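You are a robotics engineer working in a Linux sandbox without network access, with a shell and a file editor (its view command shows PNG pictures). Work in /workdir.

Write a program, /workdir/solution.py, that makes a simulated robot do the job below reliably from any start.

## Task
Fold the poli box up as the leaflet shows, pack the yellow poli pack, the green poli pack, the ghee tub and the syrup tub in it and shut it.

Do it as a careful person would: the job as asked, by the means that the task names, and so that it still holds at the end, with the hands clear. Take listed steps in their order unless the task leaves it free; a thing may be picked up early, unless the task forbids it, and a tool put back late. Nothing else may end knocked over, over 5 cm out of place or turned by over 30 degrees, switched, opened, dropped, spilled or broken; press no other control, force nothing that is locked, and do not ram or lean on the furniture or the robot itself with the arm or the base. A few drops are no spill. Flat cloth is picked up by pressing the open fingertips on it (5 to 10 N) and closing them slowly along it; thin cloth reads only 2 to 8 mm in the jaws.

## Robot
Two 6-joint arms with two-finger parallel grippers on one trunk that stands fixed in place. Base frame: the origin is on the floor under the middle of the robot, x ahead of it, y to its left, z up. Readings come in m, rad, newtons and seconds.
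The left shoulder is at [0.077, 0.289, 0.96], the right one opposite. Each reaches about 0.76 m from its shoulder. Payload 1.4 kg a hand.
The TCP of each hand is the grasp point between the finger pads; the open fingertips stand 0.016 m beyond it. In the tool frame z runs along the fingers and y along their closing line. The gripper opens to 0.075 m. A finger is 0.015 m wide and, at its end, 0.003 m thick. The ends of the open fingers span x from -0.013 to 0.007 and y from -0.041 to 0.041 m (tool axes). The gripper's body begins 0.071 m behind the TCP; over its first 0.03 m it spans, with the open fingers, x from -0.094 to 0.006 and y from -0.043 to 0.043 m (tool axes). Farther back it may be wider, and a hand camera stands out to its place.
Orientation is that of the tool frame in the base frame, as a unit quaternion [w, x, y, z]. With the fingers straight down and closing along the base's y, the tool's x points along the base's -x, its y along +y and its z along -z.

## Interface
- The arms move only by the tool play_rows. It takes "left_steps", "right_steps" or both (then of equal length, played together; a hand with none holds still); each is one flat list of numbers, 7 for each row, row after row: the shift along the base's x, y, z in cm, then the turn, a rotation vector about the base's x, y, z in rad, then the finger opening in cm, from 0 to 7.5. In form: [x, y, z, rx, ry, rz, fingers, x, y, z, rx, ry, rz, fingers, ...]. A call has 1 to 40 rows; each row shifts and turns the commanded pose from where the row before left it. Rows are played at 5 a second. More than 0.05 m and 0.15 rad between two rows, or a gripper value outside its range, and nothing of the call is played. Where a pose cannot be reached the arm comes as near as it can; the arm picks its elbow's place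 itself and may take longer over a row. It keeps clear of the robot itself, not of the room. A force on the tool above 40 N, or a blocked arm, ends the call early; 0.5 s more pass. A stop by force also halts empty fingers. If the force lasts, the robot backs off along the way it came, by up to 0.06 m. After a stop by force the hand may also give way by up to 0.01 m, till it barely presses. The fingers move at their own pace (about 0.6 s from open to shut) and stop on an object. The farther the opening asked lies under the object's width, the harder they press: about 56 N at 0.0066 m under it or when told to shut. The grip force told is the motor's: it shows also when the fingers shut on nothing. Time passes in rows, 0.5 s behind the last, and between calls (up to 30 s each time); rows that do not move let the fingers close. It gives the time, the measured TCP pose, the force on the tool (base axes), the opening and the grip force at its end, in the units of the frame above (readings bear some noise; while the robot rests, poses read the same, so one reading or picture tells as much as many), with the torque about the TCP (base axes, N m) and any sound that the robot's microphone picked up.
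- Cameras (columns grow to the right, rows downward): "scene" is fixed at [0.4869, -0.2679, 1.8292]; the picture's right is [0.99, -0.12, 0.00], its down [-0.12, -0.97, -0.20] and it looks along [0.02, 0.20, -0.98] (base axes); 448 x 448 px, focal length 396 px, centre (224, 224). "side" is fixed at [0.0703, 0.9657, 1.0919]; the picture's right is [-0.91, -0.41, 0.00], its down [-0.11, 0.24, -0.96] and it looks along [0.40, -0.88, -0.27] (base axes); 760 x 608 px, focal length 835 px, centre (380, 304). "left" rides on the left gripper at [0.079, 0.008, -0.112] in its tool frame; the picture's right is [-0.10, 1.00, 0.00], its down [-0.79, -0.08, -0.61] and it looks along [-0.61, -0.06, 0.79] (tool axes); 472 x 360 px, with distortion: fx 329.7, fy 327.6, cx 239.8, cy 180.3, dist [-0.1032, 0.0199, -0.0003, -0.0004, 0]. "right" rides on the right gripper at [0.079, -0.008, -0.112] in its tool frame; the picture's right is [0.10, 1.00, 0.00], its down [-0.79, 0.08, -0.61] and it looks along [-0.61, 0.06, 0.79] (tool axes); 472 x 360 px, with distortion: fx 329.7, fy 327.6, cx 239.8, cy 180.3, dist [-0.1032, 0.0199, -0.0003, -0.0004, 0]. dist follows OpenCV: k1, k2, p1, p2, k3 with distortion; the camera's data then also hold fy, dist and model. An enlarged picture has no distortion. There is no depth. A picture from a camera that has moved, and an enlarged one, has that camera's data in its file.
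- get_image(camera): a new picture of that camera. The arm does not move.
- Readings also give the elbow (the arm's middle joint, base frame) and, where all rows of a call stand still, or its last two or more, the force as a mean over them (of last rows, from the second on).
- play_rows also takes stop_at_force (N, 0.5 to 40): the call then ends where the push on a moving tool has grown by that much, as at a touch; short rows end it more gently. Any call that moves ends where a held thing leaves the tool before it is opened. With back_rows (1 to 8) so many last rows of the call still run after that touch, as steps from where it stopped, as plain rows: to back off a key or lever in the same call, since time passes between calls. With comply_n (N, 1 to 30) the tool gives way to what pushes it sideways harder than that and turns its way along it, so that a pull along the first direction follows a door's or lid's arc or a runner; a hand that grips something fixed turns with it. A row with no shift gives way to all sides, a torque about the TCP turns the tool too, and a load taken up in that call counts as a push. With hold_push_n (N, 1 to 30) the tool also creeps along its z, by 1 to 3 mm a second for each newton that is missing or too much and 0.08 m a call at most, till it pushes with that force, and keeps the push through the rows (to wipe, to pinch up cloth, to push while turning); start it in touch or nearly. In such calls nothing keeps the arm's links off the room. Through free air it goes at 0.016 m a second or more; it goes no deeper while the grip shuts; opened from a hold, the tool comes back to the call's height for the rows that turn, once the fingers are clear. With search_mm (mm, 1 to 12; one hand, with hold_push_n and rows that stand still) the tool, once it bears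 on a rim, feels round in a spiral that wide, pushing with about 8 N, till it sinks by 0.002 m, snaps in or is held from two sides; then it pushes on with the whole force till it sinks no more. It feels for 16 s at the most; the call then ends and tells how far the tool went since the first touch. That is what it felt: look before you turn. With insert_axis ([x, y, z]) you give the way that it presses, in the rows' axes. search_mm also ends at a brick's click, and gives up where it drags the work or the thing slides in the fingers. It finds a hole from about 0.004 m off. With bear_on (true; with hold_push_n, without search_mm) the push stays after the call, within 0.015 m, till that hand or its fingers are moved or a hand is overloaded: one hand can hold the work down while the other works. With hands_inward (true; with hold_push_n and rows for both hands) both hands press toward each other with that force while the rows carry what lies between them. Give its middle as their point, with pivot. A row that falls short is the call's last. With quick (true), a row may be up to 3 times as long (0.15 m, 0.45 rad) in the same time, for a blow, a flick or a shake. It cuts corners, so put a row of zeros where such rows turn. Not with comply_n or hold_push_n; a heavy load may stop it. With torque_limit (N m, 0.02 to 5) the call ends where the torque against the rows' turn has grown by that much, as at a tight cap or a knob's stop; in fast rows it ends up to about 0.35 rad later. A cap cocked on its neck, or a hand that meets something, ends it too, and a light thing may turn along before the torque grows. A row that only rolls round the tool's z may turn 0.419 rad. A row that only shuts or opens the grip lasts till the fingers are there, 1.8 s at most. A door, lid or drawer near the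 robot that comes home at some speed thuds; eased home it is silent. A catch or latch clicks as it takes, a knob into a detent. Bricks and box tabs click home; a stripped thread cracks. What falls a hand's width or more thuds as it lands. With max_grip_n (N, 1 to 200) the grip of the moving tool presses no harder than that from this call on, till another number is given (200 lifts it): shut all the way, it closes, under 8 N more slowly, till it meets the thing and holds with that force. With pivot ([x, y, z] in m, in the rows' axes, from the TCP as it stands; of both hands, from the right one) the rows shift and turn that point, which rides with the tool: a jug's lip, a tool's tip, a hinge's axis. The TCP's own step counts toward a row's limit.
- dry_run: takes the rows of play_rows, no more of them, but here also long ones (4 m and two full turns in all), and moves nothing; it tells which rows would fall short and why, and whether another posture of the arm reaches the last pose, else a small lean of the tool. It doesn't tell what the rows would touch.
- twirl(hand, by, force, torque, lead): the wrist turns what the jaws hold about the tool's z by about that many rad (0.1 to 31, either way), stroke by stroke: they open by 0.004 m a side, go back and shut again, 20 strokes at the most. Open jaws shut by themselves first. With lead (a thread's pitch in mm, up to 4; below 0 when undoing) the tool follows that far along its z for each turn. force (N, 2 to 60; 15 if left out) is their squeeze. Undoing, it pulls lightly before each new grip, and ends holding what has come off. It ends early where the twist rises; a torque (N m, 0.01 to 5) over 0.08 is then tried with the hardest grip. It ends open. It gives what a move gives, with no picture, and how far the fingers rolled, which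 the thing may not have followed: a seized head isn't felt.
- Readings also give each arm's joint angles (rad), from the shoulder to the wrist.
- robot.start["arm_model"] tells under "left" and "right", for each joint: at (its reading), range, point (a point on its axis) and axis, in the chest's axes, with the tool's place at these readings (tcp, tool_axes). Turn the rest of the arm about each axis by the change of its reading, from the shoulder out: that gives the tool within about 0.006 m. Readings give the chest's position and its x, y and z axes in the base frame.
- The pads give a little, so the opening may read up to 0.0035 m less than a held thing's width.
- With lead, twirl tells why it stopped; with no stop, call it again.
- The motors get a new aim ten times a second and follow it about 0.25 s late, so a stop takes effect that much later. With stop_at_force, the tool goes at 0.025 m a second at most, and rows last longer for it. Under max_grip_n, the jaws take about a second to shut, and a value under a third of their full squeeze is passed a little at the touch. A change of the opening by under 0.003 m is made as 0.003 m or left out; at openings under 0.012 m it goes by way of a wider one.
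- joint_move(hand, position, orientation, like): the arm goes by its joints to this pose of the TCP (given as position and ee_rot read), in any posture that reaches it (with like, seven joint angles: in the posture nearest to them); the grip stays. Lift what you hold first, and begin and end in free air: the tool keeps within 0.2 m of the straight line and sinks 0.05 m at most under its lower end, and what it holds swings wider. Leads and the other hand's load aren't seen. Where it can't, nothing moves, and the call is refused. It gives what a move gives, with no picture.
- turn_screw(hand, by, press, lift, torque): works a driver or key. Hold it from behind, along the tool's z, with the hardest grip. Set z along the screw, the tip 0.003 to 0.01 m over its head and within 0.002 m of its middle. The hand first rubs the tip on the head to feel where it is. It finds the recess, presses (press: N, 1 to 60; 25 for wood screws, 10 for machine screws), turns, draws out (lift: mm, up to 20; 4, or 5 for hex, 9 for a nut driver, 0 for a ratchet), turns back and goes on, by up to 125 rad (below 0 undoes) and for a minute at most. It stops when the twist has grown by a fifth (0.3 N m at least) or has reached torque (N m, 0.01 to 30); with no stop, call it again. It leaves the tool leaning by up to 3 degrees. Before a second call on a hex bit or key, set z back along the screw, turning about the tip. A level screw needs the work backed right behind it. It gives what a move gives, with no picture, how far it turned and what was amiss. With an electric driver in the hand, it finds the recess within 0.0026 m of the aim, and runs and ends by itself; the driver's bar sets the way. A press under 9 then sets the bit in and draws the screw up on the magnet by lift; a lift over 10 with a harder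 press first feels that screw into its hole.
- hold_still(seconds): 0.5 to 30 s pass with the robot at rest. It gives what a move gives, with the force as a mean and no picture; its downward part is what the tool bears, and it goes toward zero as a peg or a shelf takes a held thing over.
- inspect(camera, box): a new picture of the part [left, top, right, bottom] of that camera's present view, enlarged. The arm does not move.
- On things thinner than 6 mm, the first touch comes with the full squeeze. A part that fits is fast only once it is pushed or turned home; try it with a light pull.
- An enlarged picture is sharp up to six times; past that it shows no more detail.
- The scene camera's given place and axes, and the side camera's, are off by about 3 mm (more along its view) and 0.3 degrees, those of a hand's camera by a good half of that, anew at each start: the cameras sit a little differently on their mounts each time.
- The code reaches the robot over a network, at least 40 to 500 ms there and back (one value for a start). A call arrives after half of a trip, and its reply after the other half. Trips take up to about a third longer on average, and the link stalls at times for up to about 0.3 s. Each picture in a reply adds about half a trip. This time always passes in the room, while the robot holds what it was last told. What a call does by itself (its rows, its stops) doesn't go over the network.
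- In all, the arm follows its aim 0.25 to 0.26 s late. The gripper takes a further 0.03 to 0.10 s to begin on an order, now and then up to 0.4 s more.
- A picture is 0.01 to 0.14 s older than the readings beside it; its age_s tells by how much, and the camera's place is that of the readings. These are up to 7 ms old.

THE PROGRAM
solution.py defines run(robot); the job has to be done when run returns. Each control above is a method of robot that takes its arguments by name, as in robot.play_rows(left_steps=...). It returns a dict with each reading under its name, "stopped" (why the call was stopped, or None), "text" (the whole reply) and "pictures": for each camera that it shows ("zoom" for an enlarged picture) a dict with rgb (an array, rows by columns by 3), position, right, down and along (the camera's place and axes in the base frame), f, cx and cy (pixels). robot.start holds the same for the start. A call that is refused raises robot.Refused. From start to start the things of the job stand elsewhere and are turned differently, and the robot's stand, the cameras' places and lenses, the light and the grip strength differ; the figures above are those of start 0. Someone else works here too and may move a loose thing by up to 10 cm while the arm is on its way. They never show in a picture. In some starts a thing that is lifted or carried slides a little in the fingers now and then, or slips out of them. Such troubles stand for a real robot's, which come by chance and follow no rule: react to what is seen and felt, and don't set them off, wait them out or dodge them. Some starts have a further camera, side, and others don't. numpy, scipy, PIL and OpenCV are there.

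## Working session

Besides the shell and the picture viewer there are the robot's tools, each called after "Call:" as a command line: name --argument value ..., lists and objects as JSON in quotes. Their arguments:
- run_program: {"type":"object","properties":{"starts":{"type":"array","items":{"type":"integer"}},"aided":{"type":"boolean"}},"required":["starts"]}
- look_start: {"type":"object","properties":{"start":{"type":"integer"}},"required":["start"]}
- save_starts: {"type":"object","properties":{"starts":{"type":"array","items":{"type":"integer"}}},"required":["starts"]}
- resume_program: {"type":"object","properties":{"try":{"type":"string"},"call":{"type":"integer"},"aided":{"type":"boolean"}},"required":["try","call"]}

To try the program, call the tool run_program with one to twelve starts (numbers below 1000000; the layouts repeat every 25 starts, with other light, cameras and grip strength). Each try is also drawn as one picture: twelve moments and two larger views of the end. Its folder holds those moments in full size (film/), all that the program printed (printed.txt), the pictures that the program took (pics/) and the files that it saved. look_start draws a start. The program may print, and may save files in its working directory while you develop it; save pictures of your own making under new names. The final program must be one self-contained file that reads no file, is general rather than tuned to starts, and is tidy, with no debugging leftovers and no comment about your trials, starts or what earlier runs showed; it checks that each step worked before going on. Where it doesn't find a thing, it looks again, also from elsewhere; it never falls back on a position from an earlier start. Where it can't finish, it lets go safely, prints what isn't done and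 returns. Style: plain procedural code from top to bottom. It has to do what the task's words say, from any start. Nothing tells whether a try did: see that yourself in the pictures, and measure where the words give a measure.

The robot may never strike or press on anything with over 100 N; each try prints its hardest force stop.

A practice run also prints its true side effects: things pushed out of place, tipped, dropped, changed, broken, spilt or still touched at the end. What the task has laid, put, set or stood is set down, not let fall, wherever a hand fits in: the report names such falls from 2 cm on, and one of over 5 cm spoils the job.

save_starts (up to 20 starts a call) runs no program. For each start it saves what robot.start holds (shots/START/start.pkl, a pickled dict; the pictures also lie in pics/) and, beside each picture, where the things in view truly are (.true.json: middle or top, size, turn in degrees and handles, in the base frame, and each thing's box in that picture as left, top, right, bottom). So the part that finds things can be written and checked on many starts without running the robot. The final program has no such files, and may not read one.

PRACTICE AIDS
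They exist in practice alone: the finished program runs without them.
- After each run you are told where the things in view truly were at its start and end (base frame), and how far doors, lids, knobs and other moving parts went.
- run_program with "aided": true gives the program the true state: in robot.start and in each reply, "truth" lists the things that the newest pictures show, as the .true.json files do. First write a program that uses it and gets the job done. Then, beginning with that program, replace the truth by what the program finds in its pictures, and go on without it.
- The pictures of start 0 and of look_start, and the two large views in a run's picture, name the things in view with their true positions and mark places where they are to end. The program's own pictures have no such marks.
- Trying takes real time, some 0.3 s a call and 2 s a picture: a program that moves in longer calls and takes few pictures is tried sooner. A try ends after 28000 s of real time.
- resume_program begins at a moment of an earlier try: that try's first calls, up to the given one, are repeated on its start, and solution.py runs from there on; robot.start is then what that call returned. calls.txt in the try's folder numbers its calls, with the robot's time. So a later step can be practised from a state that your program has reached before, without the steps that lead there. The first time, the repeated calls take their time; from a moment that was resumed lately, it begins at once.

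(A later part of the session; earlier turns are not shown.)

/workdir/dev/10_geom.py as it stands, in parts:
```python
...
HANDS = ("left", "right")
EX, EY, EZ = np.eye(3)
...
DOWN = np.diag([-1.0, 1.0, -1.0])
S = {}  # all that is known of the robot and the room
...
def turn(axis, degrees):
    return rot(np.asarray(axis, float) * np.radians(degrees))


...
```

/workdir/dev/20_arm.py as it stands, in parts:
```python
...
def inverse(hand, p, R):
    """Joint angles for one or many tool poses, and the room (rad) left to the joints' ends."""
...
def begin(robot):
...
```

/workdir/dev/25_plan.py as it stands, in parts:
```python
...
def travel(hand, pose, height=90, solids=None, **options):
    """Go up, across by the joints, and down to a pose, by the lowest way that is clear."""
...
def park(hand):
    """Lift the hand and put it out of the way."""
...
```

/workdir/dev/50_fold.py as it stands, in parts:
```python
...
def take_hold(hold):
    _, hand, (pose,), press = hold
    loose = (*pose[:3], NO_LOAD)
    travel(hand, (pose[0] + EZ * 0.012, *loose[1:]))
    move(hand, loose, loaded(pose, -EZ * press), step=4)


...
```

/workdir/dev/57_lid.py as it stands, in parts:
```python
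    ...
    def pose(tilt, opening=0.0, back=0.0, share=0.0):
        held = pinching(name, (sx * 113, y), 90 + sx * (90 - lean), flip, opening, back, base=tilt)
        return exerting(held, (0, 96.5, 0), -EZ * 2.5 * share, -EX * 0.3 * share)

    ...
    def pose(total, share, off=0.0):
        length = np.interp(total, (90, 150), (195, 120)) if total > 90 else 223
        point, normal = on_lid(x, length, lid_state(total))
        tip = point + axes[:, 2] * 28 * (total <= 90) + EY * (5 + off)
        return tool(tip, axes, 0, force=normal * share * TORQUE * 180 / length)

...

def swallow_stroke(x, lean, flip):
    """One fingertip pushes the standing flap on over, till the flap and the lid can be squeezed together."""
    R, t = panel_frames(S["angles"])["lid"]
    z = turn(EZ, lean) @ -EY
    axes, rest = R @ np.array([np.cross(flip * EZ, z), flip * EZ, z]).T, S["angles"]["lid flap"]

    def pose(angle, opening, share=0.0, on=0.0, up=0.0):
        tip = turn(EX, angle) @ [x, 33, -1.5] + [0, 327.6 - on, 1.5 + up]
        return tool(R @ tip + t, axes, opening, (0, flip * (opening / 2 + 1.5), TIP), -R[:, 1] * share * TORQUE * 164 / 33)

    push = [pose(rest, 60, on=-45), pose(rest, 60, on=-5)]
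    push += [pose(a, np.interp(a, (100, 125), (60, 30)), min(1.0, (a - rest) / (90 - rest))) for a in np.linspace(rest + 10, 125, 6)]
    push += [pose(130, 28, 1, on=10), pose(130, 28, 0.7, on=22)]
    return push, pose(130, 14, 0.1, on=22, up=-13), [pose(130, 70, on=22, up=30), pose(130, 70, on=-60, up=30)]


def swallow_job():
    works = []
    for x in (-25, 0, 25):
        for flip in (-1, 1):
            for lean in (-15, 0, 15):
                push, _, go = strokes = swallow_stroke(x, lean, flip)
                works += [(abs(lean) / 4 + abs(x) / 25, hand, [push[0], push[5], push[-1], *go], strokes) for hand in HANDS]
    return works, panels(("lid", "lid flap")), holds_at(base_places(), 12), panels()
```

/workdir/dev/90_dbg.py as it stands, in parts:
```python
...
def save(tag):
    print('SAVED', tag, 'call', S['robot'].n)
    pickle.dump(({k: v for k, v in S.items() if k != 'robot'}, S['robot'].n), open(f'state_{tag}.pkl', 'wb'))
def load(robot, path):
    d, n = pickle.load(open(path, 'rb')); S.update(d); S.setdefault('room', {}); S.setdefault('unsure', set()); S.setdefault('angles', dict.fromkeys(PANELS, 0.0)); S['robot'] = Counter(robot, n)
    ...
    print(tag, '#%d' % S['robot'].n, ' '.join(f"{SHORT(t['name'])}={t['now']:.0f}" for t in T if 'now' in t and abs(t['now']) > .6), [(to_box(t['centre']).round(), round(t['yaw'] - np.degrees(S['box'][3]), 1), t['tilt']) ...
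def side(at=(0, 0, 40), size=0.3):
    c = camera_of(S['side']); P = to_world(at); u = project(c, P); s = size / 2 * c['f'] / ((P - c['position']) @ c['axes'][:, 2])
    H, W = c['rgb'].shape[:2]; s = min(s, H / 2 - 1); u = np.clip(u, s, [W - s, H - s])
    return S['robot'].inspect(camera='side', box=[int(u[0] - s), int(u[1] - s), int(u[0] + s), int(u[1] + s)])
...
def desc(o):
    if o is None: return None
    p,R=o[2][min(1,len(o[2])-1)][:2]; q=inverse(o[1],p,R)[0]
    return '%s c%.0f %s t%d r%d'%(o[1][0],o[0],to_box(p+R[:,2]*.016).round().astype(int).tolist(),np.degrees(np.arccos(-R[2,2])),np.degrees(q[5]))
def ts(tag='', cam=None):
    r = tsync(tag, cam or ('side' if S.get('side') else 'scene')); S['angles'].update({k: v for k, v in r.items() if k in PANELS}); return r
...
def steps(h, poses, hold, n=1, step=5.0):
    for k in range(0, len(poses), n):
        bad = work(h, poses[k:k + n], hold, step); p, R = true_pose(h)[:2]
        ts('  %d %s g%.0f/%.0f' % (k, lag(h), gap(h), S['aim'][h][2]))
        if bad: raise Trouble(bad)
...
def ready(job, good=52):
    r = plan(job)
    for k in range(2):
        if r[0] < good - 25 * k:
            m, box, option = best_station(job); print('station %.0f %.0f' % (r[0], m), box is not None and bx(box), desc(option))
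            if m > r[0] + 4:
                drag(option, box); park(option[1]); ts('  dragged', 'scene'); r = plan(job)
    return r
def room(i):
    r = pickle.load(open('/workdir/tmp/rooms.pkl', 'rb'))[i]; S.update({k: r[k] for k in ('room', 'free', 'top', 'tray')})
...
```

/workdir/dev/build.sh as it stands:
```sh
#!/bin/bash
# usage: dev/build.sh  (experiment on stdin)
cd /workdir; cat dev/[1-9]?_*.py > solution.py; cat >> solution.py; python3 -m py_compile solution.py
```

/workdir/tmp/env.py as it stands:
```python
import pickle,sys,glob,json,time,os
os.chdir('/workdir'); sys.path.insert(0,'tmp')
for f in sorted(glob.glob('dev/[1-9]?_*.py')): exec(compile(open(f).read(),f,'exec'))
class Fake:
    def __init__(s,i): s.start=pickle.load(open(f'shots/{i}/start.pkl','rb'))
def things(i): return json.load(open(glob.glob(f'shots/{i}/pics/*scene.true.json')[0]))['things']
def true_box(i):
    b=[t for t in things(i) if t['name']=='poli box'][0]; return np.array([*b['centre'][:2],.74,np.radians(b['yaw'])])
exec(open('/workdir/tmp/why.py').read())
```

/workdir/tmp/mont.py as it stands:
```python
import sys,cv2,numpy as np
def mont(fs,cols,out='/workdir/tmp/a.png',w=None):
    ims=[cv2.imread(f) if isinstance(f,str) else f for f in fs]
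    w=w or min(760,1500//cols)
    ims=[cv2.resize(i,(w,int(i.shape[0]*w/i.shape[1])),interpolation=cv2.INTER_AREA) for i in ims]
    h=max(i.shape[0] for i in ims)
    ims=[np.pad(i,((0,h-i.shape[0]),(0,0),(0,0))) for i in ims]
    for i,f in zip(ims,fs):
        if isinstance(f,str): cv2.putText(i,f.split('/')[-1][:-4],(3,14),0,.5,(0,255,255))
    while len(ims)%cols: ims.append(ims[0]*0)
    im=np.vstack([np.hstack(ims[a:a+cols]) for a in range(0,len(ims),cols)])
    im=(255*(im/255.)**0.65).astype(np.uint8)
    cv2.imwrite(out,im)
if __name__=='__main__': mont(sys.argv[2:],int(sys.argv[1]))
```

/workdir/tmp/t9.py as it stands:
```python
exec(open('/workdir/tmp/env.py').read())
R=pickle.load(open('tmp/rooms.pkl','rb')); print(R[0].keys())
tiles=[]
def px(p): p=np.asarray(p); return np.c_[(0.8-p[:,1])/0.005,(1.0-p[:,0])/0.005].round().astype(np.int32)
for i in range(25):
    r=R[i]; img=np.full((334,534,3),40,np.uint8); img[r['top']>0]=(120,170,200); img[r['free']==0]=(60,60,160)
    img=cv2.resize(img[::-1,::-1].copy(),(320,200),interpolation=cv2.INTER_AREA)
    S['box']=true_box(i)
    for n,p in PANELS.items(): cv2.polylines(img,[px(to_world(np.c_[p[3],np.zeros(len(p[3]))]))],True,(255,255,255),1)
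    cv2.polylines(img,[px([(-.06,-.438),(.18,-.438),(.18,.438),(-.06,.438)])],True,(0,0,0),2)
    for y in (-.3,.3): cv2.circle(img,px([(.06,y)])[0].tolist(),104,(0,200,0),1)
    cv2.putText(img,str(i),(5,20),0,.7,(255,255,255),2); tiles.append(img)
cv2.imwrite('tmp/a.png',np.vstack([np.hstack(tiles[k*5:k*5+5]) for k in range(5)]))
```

View /workdir/tmp/a.png

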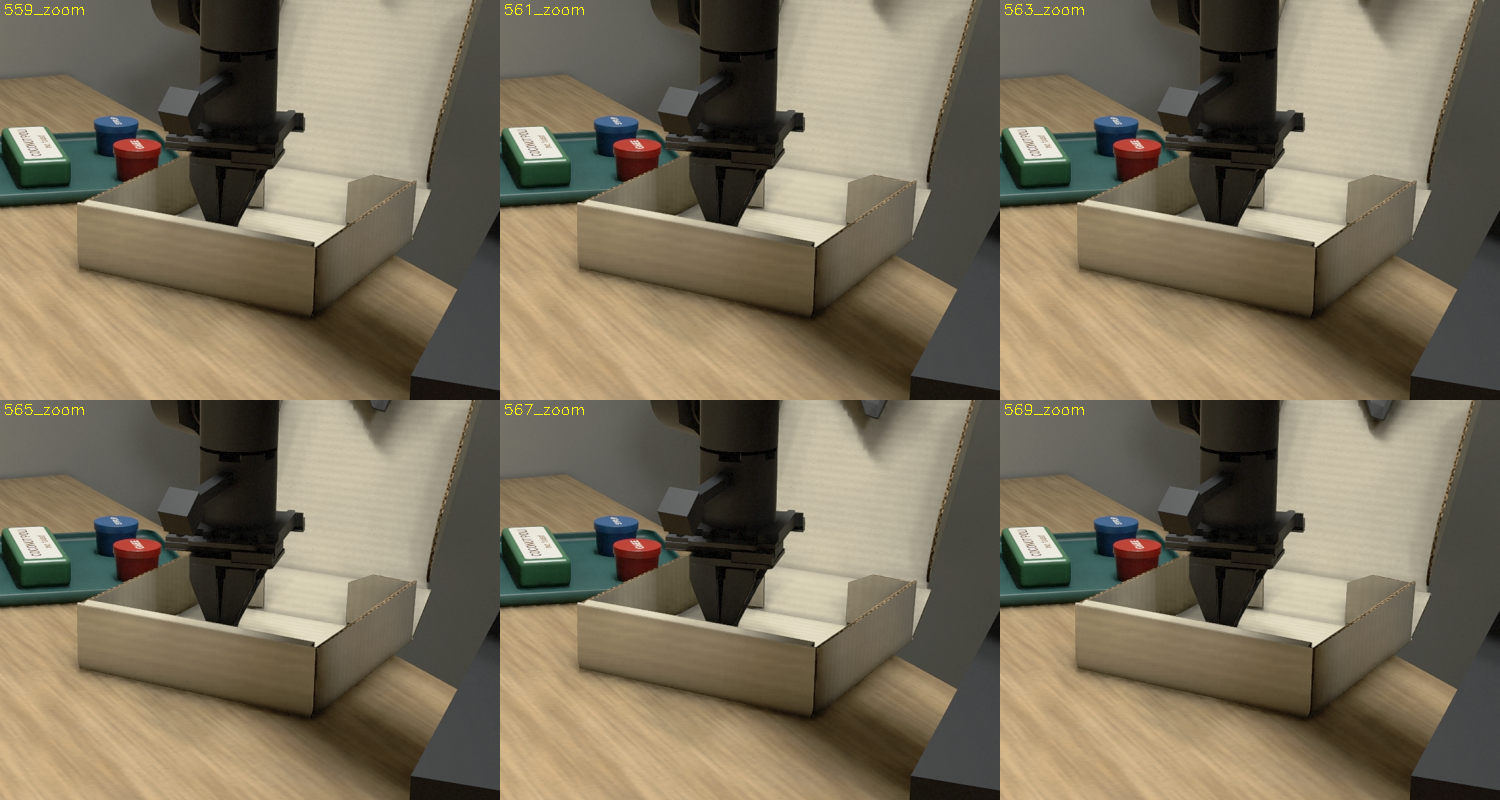

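```bash
cd /workdir && python3 - <<'E'
p='dev/57_lid.py'; s=open(p).read()
s=s.replace("push = [pose(rest, 60, on=-45), pose(rest, 60, on=-5)]","push = [pose(rest, 60, on=-35, up=-20), pose(rest, 60, on=2, up=-20), pose(rest, 60, on=2, up=8)]")
s=s.replace("[push[0], push[5], push[-1], *go]","[push[0], push[6], push[-1], *go]")
open(p,'w').write(s)
p='dev/90_dbg.py'; s=open(p).read()
s=s.replace("def side(at=(0, 0, 40), size=0.3):","def side(at=None, size=None):\n    at, size = at or S.get('look', (0, 0, 40)), size or S.get('size', 0.3)")
open(p,'w').write(s)
E
cat > /tmp/e.py <<'E'
def run(robot):
    load(robot,'/workdir/runs/064_start0/state_flap.pkl'); S['look']=(0,180,130); S['size']=.36
    m,w,hold=ready(swallow_job); print(m,desc(w),desc(hold)); h=w[1]; push,sq,go=w[3]
    take_hold(hold); travel(h,push[0],80); steps(h,push[1:],hold,2); steps(h,[sq],hold); S['robot'].hold_still(seconds=3); ts('  '); steps(h,go,hold,1,10)
    park(h); park(hold[1]); ts('rest'); save('swallow'); print(S['angles'])
E
dev/build.sh < /tmp/e.py
```

```text
(no output)
```

Call:
resume_program --try "064_start0" --call 473 --aided true

```text
start 0: the program ran to its end; ended at 1446 s after 24 calls; force stops 0; side effects: none; picture: runs/065_start0/film.png
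truly, at the start (base frame, m): poli box middle [0.373, 0.09, 0.741], turned 49.0 degrees; poli pack middle [0.678, -0.099, 0.757], turned -55.0 degrees; poli box inside top [0.372, 0.091, 0.743], turned 49.0 degrees; poli pack middle [0.612, -0.145, 0.757], turned -55.0 degrees; ghee tub middle [0.516, -0.156, 0.759], turned -55.0 degrees; syrup tub middle [0.568, -0.23, 0.759], turned -55.0 degrees; poli box back wall middle [0.282, 0.17, 0.741], turned to -0.0 degrees (shut 90.0, open 0.0); poli box left side middle [0.297, 0.003, 0.741], turned to 0.0 degrees (shut 90.0, open 0.0); poli box left back ear middle [0.207, 0.082, 0.741], turned to 0.0 degrees (shut 90.0, open 0.0); poli box right side middle [0.449, 0.178, 0.741], turned to 0.0 degrees (shut 90.0, open 0.0); poli box right back ear middle [0.358, 0.256, 0.741], turned to 0.0 degrees (shut 90.0, open 0.0); poli box front wall middle [0.464, 0.011, 0.741], turned to -0.0 degrees (shut 90.0, open 0.0); poli box left front ear middle [0.39, -0.077, 0.741], turned to -0.0 degrees (shut 90.0, open 0.0); poli box lid middle [0.195, 0.245, 0.741], turned to 0.0 degrees (shut 90.0, open 0.0); poli box wall top middle [0.485, -0.007, 0.741], turned to -0.0 degrees (shut 90.0, open 0.0); poli box left lid wing middle [0.123, 0.168, 0.741], turned to 0.0 degrees (shut 90.0, open 0.0)
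truly, at the end (base frame, m): poli box middle [0.365, -0.01, 0.741], turned 171.0 degrees; poli pack middle [0.678, -0.099, 0.757], turned -55.0 degrees; poli box inside top [0.365, -0.012, 0.743], turned 171.0 degrees; poli pack middle [0.612, -0.145, 0.757], turned -55.0 degrees; ghee tub middle [0.516, -0.156, 0.759], turned -55.0 degrees; syrup tub middle [0.568, -0.23, 0.759], turned -55.0 degrees; poli box lid flap middle [0.326, -0.275, 0.902], turned to 50.9 degrees (shut 90.0, open 0.0); poli box right lid wing middle [0.247, -0.191, 0.832], turned to 78.6 degrees (shut 90.0, open 0.0)
truly, parts that move: poli box back wall turns from 90 (shut) to 0 (open) degrees: -0 at the start, -0 to 39.7 on the way, 10.4 at the end; poli box left side turns from 90 (shut) to 0 (open) degrees: 0 at the start, 0 to 89.6 on the way, 88.7 at the end; poli box left back ear turns from 90 (shut) to 0 (open) degrees: 0 at the start, 0 to 85.4 on the way, 84.4 at the end; poli box right side turns from 90 (shut) to 0 (open) degrees: 0 at the start, 0 to 89.8 on the way, 88.7 at the end; poli box right back ear turns from 90 (shut) to 0 (open) degrees: 0 at the start, 0 to 85.6 on the way, 85.1 at the end; poli box front wall turns from 90 (shut) to 0 (open) degrees: -0 at the start, -0 to 89.5 on the way, 89.5 at the end; poli box left front ear turns from 90 (shut) to 0 (open) degrees: -0 at the start, -0 to -0 on the way, -0 at the end; poli box lid turns from 90 (shut) to 0 (open) degrees: 0 at the start, 0 to 78.7 on the way, 36.1 at the end
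65.5 r c4 [0, 237, 178] t38 r6 l c1 [0, -55, 5] t0 r-40
  0 lag [-2 -1  1] F [ 4  0 -2] g60/60 #478  
  2 lag [ 5 -1 -6] F [ 0  2 -1] g60/60 #480 LF=52 L=16 
  4 lag [ 8 -2 -2] F [ 3 -4 -8] g60/60 #482 L=36 
  6 lag [ 7 -4 -2] F [ 1 -1 -6] g30/30 #484 L=65 
  8 lag [  7 -15  19] F [  1  -3 -13] g28/28 #486 L=79 
  0 lag [  7 -18  25] F [ -1  -4 -10] g15/14 #488 L=77 
   #490  
  0 lag [ 3 -1  1] F [ 2  1 -2] g70/70 #492 L=55 
  1 lag [-2  1  2] F [ 3 -1 -2] g70/70 #494 L=36 BW=10 
rest #497  
SAVED swallow call 497
{'base': 0.0, 'left side': 88.7, 'right side': 88.7, 'left front ear': 89.6, 'right front ear': 89.6, 'left back ear': 84.4, 'right back ear': 85.1, 'front wall': 89.5, 'wall top': 79.7, 'inner wall': 99.3, 'back wall': 10.4, 'lid': 36.1, 'left lid wing': 87.5, 'right lid wing': 78.6, 'lid flap': 50.9}
```

```bash
cd /workdir && python3 tmp/mont.py 3 $(ls runs/065_start0/pics/*.png | head -6)
```

```text
(no output)
```

View /workdir/tmp/a.png

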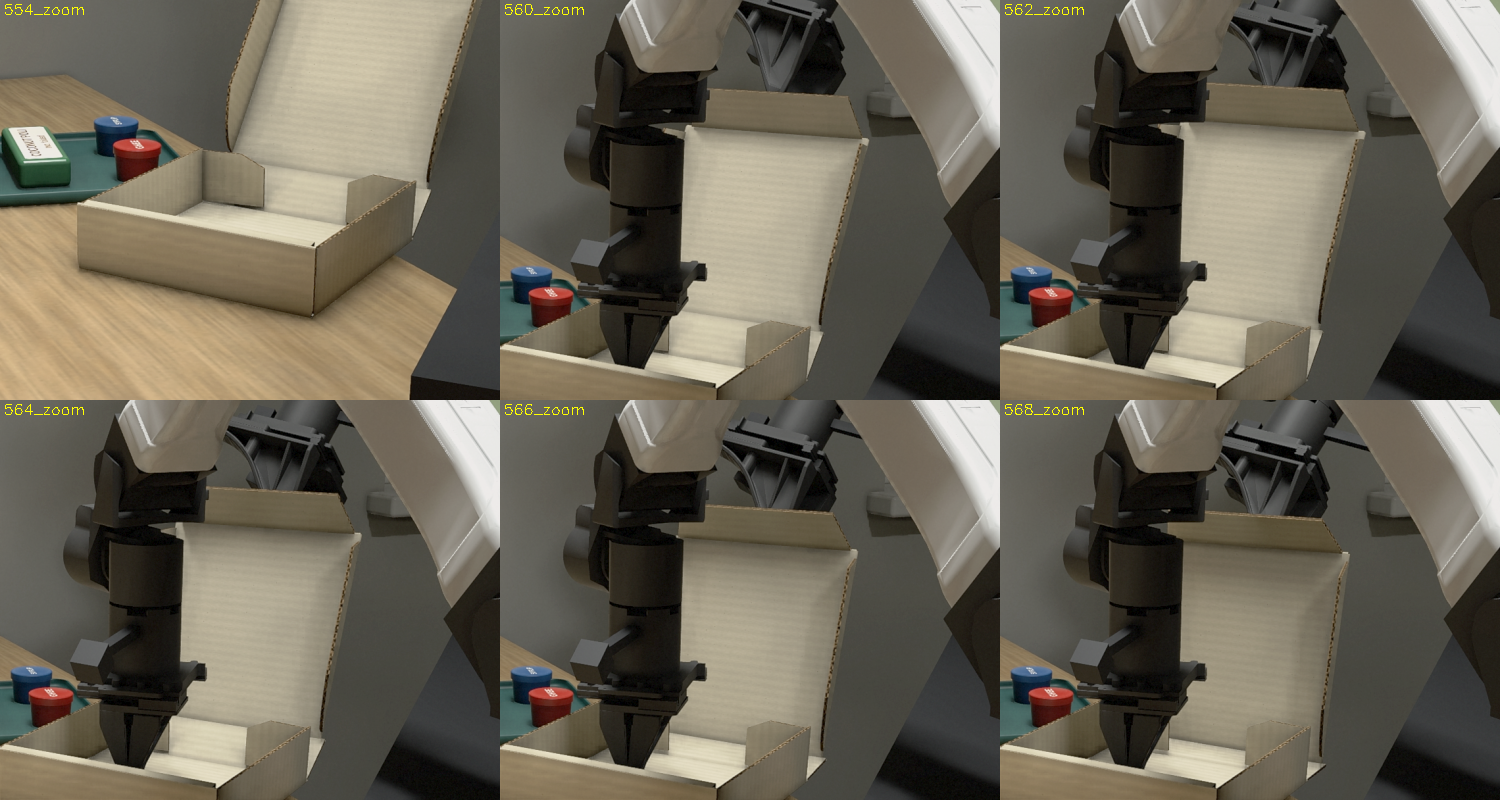

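```bash
cd /workdir
python3 - <<'E'
p='/workdir/dev/57_lid.py'; s=open(p).read()
s=s[:s.index("\n\ndef swallow_stroke")]
open(p,'w').write(s)
E
cat > /tmp/t.py <<'E'
exec(open('/workdir/tmp/env.py').read())
for i in range(25):
    r=Fake(i); begin(r); room(i); T=things(i); out=[]
    tr=S['tray']
    for t in T:
        if t['name'] in('poli pack','ghee tub','syrup tub'):
            c=np.array(t['centre']); best=(99,'')
            for h in HANDS:
                d=np.linalg.norm((c-S['feet'][h][0])[:2])
                yaws=[t['yaw'],t['yaw']+180] if 'pack' in t['name'] else range(0,360,15)
                for yaw in yaws:
                    for a in range(-50,51,5):
                        for b in ([0,-5,5,-10,10,-15,15,-20,20,-25,25,-30,30] if 'pack' in t['name'] else [0]):
                            R=turn(EZ,yaw)@turn(EY,a)@turn(EX,b)@DOWN
                            cost=abs(a)+2*abs(b)
                            if cost<best[0] and inverse(h,c+EZ*.008,R)[1]>.04: best=(cost,'%s%.0f:%d/%d'%(h[0],d*1000,a,b))
            out.append(t['name'][:4]+' '+best[1])
    print(i,'tray',(tr[0][:2]*1000).round(),' '.join(out))
E
python3 /tmp/t.py; python3 tmp/t9.py; ls -t tmp/*.png | head -2
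```

```text
0 tray [ 608. -147.] poli r650:0/-30 poli r573:0/-10 ghee r478:0/0 syru r513:0/0
1 tray [ 415. -169.] poli r292:0/0 poli r370:0/0 ghee r448:0/0 syru r463:0/0
2 tray [506. -35.] poli l556:-20/0 poli r512:0/0 ghee l522:0/0 syru r461:0/0
3 tray [615. -28.] poli r531:0/0 poli r609:0/-20 ghee  syru l645:-40/0
4 tray [ 360. -110.] poli r313:0/0 poli r347:0/0 ghee l470:0/0 syru l412:0/0
5 tray [619.  26.] poli l667:-50/0 poli l632:-40/0 ghee l561:10/0 syru r589:-25/0
6 tray [659. -43.] poli  poli r649:0/-30 ghee r553:10/0 syru r603:-30/0
7 tray [ 406. -518.] poli r331:0/0 poli r393:0/0 ghee r488:0/0 syru r445:0/0
8 tray [ 529. -445.] poli r469:0/0 poli r481:0/0 ghee r465:0/0 syru r549:5/0
9 tray [678. -77.] poli  poli r660:-50/15 ghee r565:15/0 syru r617:-35/0
10 tray [ 386. -121.] poli l460:0/0 poli r376:0/0 ghee r308:0/0 syru r396:0/0
11 tray [553. -41.] poli l619:-35/0 poli r560:0/-5 ghee r465:0/0 syru r499:0/0
12 tray [ 468. -153.] poli r511:0/0 poli r435:0/0 ghee l520:0/0 syru r341:0/0
13 tray [568.   8.] poli l594:-30/0 poli l577:-25/0 ghee l527:0/0 syru r542:0/0
14 tray [489. -35.] poli l564:-20/0 poli r506:0/0 ghee l495:0/0 syru r437:0/0
15 tray [653. -58.] poli  poli r648:5/-25 ghee r552:10/0 syru r592:-30/0
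16 tray [621. -99.] poli r669:-45/20 poli r602:-45/0 ghee r508:0/0 syru r567:15/0
17 tray [ 691. -154.] poli  poli r650:-50/5 ghee r557:10/0 syru r625:-35/0
18 tray [ 466. -138.] poli r520:0/0 poli r447:0/0 ghee l506:0/0 syru r351:0/0
19 tray [ 642. -146.] poli r639:-45/0 poli r599:-30/0 ghee r608:-30/0 syru r523:0/0
20 tray [ 385. -105.] poli r445:0/0 poli r373:0/0 ghee l450:0/0 syru l527:0/0
21 tray [ 620. -166.] poli r521:-10/0 poli r574:-30/0 ghee r667:-45/0 syru r609:-30/0
22 tray [612. -84.] poli r677:35/-30 poli r600:0/-15 ghee r506:0/0 syru r537:0/0
23 tray [609. -11.] poli r660:-50/0 poli r628:-40/0 ghee l572:-25/0 syru l548:0/0
24 tray [518. -53.] poli l602:-30/0 poli r529:0/0 ghee l522:0/0 syru r459:0/0
dict_keys(['room', 'free', 'top', 'tray', 'box', 'feet'])
tmp/a.png
tmp/sheet18.png
```

View /workdir/tmp/a.png

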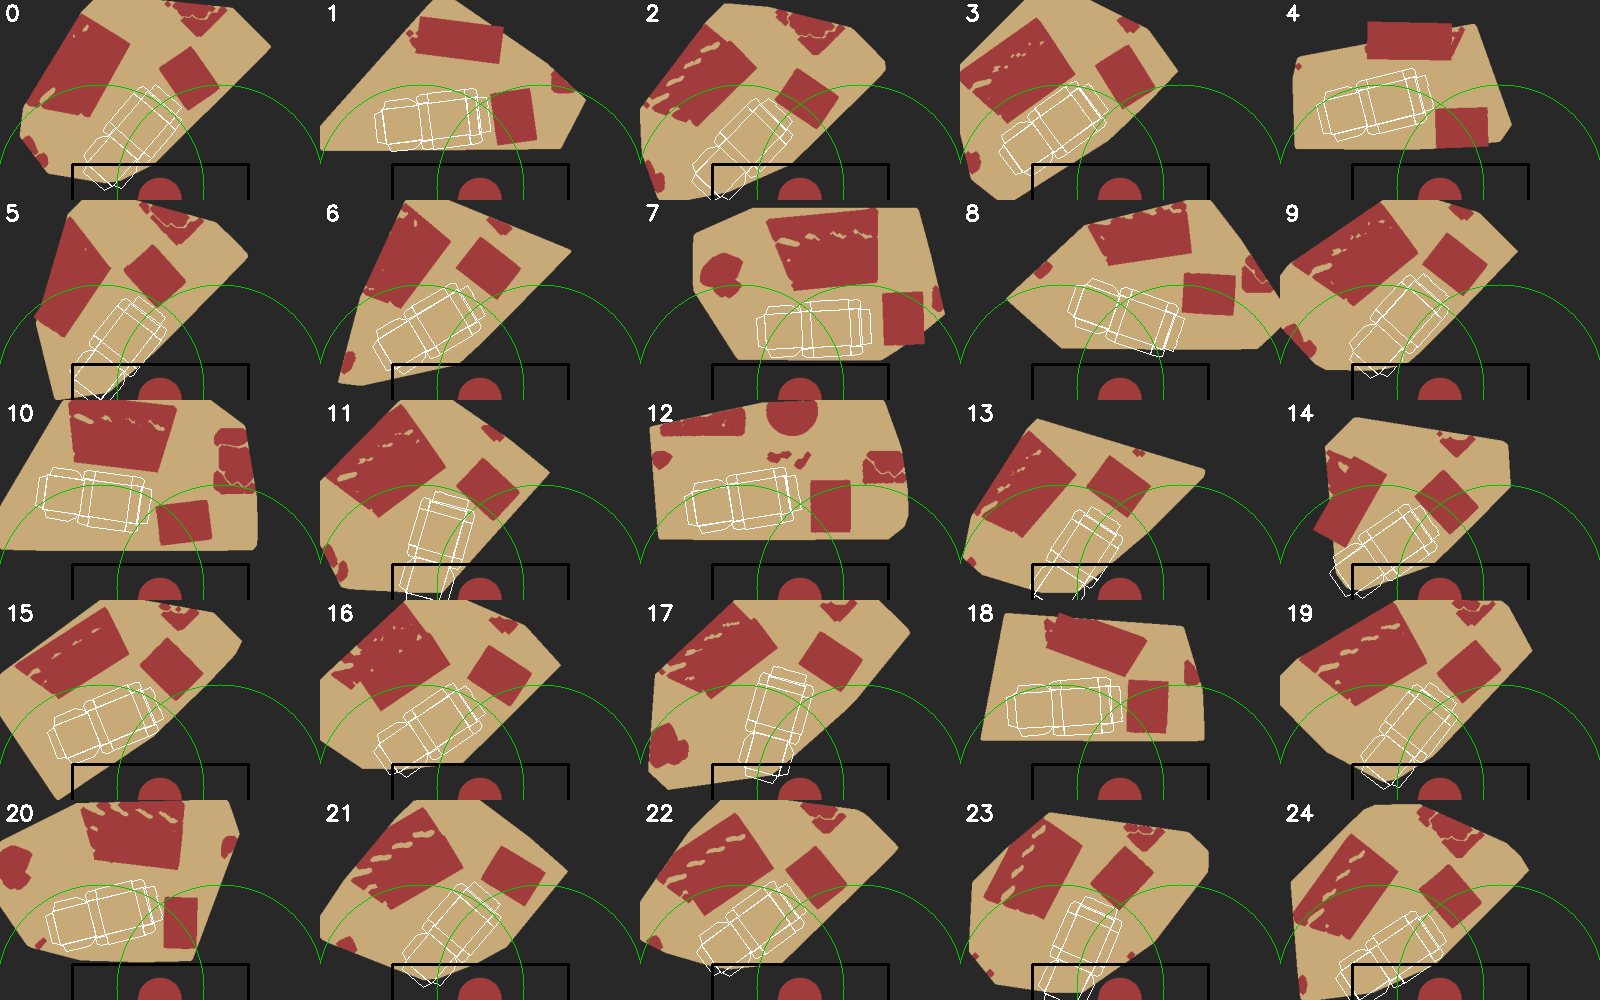

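```bash
cd /workdir
cat > /tmp/t.py <<'E'
exec(open('/workdir/tmp/env.py').read())
for i in (0,3,7,12,19):
    room(i); tr=S['tray']; print(i,tr[0],np.degrees(np.arctan2(tr[1][1,0],tr[1][0,0])),tr[2])
    for t in things(i):
        if 'box' not in t['name']: print('  ',t['name'],t.get('centre'),t.get('size'),t.get('yaw'), ((np.array(t.get('centre',t.get('top')))-tr[0])@tr[1]*1000).round())
E
python3 /tmp/t.py; ls runs/053_start0/pics | head -8; python3 - <<'E'
import pickle
d,n=pickle.load(open('/workdir/runs/053_start0/state_cal.pkl','rb'))
from PIL import Image
Image.fromarray(d['traypic']['rgb']).resize((900,900),Image.LANCZOS).save('/workdir/tmp/a.png'); print(d['traypic']['rgb'].shape)
E
```

```text
0 [ 0.6 -0.1  0.7] 34.380340576171875 [0.1 0.1]
   poli pack [0.678, -0.099, 0.757] [0.125, 0.046, 0.026] -55.0 [85.  0. 17.]
   poli pack [0.612, -0.145, 0.757] [0.125, 0.046, 0.026] -55.0 [ 4. -0. 17.]
   ghee tub [0.516, -0.156, 0.759] [0.042, 0.042, 0.031] -55.0 [-81.  45.  19.]
   syrup tub [0.568, -0.23, 0.759] [0.042, 0.042, 0.031] -55.0 [-80. -46.  19.]
3 [ 0.6 -0.   0.7] 32.0053596496582 [0.1 0.1]
   poli pack [0.54, -0.074, 0.757] [0.125, 0.046, 0.026] 122.0 [-88.   1.  17.]
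   poli pack [0.607, -0.032, 0.757] [0.125, 0.046, 0.026] 122.0 [-9.  1. 17.]
   ghee tub [0.703, -0.024, 0.759] [0.042, 0.042, 0.031] 122.0 [ 76. -43.  19.]
   syrup tub [0.655, 0.052, 0.759] [0.042, 0.042, 0.031] 122.0 [76. 47. 19.]
7 [ 0.4 -0.5  0.7] 1.9091649055480957 [0.1 0.1]
   poli pack [0.31, -0.517, 0.757] [0.125, 0.046, 0.026] 92.0 [-96.   4.  17.]
   poli pack [0.39, -0.514, 0.757] [0.125, 0.046, 0.026] 92.0 [-16.   5.  17.]
   ghee tub [0.476, -0.556, 0.759] [0.042, 0.042, 0.031] 92.0 [ 69. -40.  19.]
   syrup tub [0.473, -0.466, 0.759] [0.042, 0.042, 0.031] 92.0 [69. 50. 19.]
12 [ 0.5 -0.2  0.7] 90.0 [0.1 0.1]
   poli pack [0.549, -0.151, 0.757] [0.125, 0.046, 0.026] -89.0 [  2. -81.  17.]
   poli pack [0.469, -0.152, 0.757] [0.125, 0.046, 0.026] -89.0 [ 1. -1. 17.]
   ghee tub [0.383, -0.108, 0.759] [0.042, 0.042, 0.031] -89.0 [45. 85. 19.]
   syrup tub [0.385, -0.198, 0.759] [0.042, 0.042, 0.031] -89.0 [-45.  83.  19.]
19 [ 0.6 -0.1  0.7] 40.91436004638672 [0.1 0.1]
   poli pack [0.694, -0.216, 0.757] [0.125, 0.046, 0.026] -139.0 [ -6. -87.  17.]
   poli pack [0.642, -0.156, 0.757] [0.125, 0.046, 0.026] -139.0 [-6. -8. 17.]
   ghee tub [0.62, -0.062, 0.759] [0.042, 0.042, 0.031] -139.0 [39. 78. 19.]
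   syrup tub [0.552, -0.121, 0.759] [0.042, 0.042, 0.031] -139.0 [-51.  77.  19.]
000_left.json
000_left.png
000_right.json
000_right.png
000_scene.json
000_scene.png
000_side.json
000_side.png
(448, 448, 3)
```

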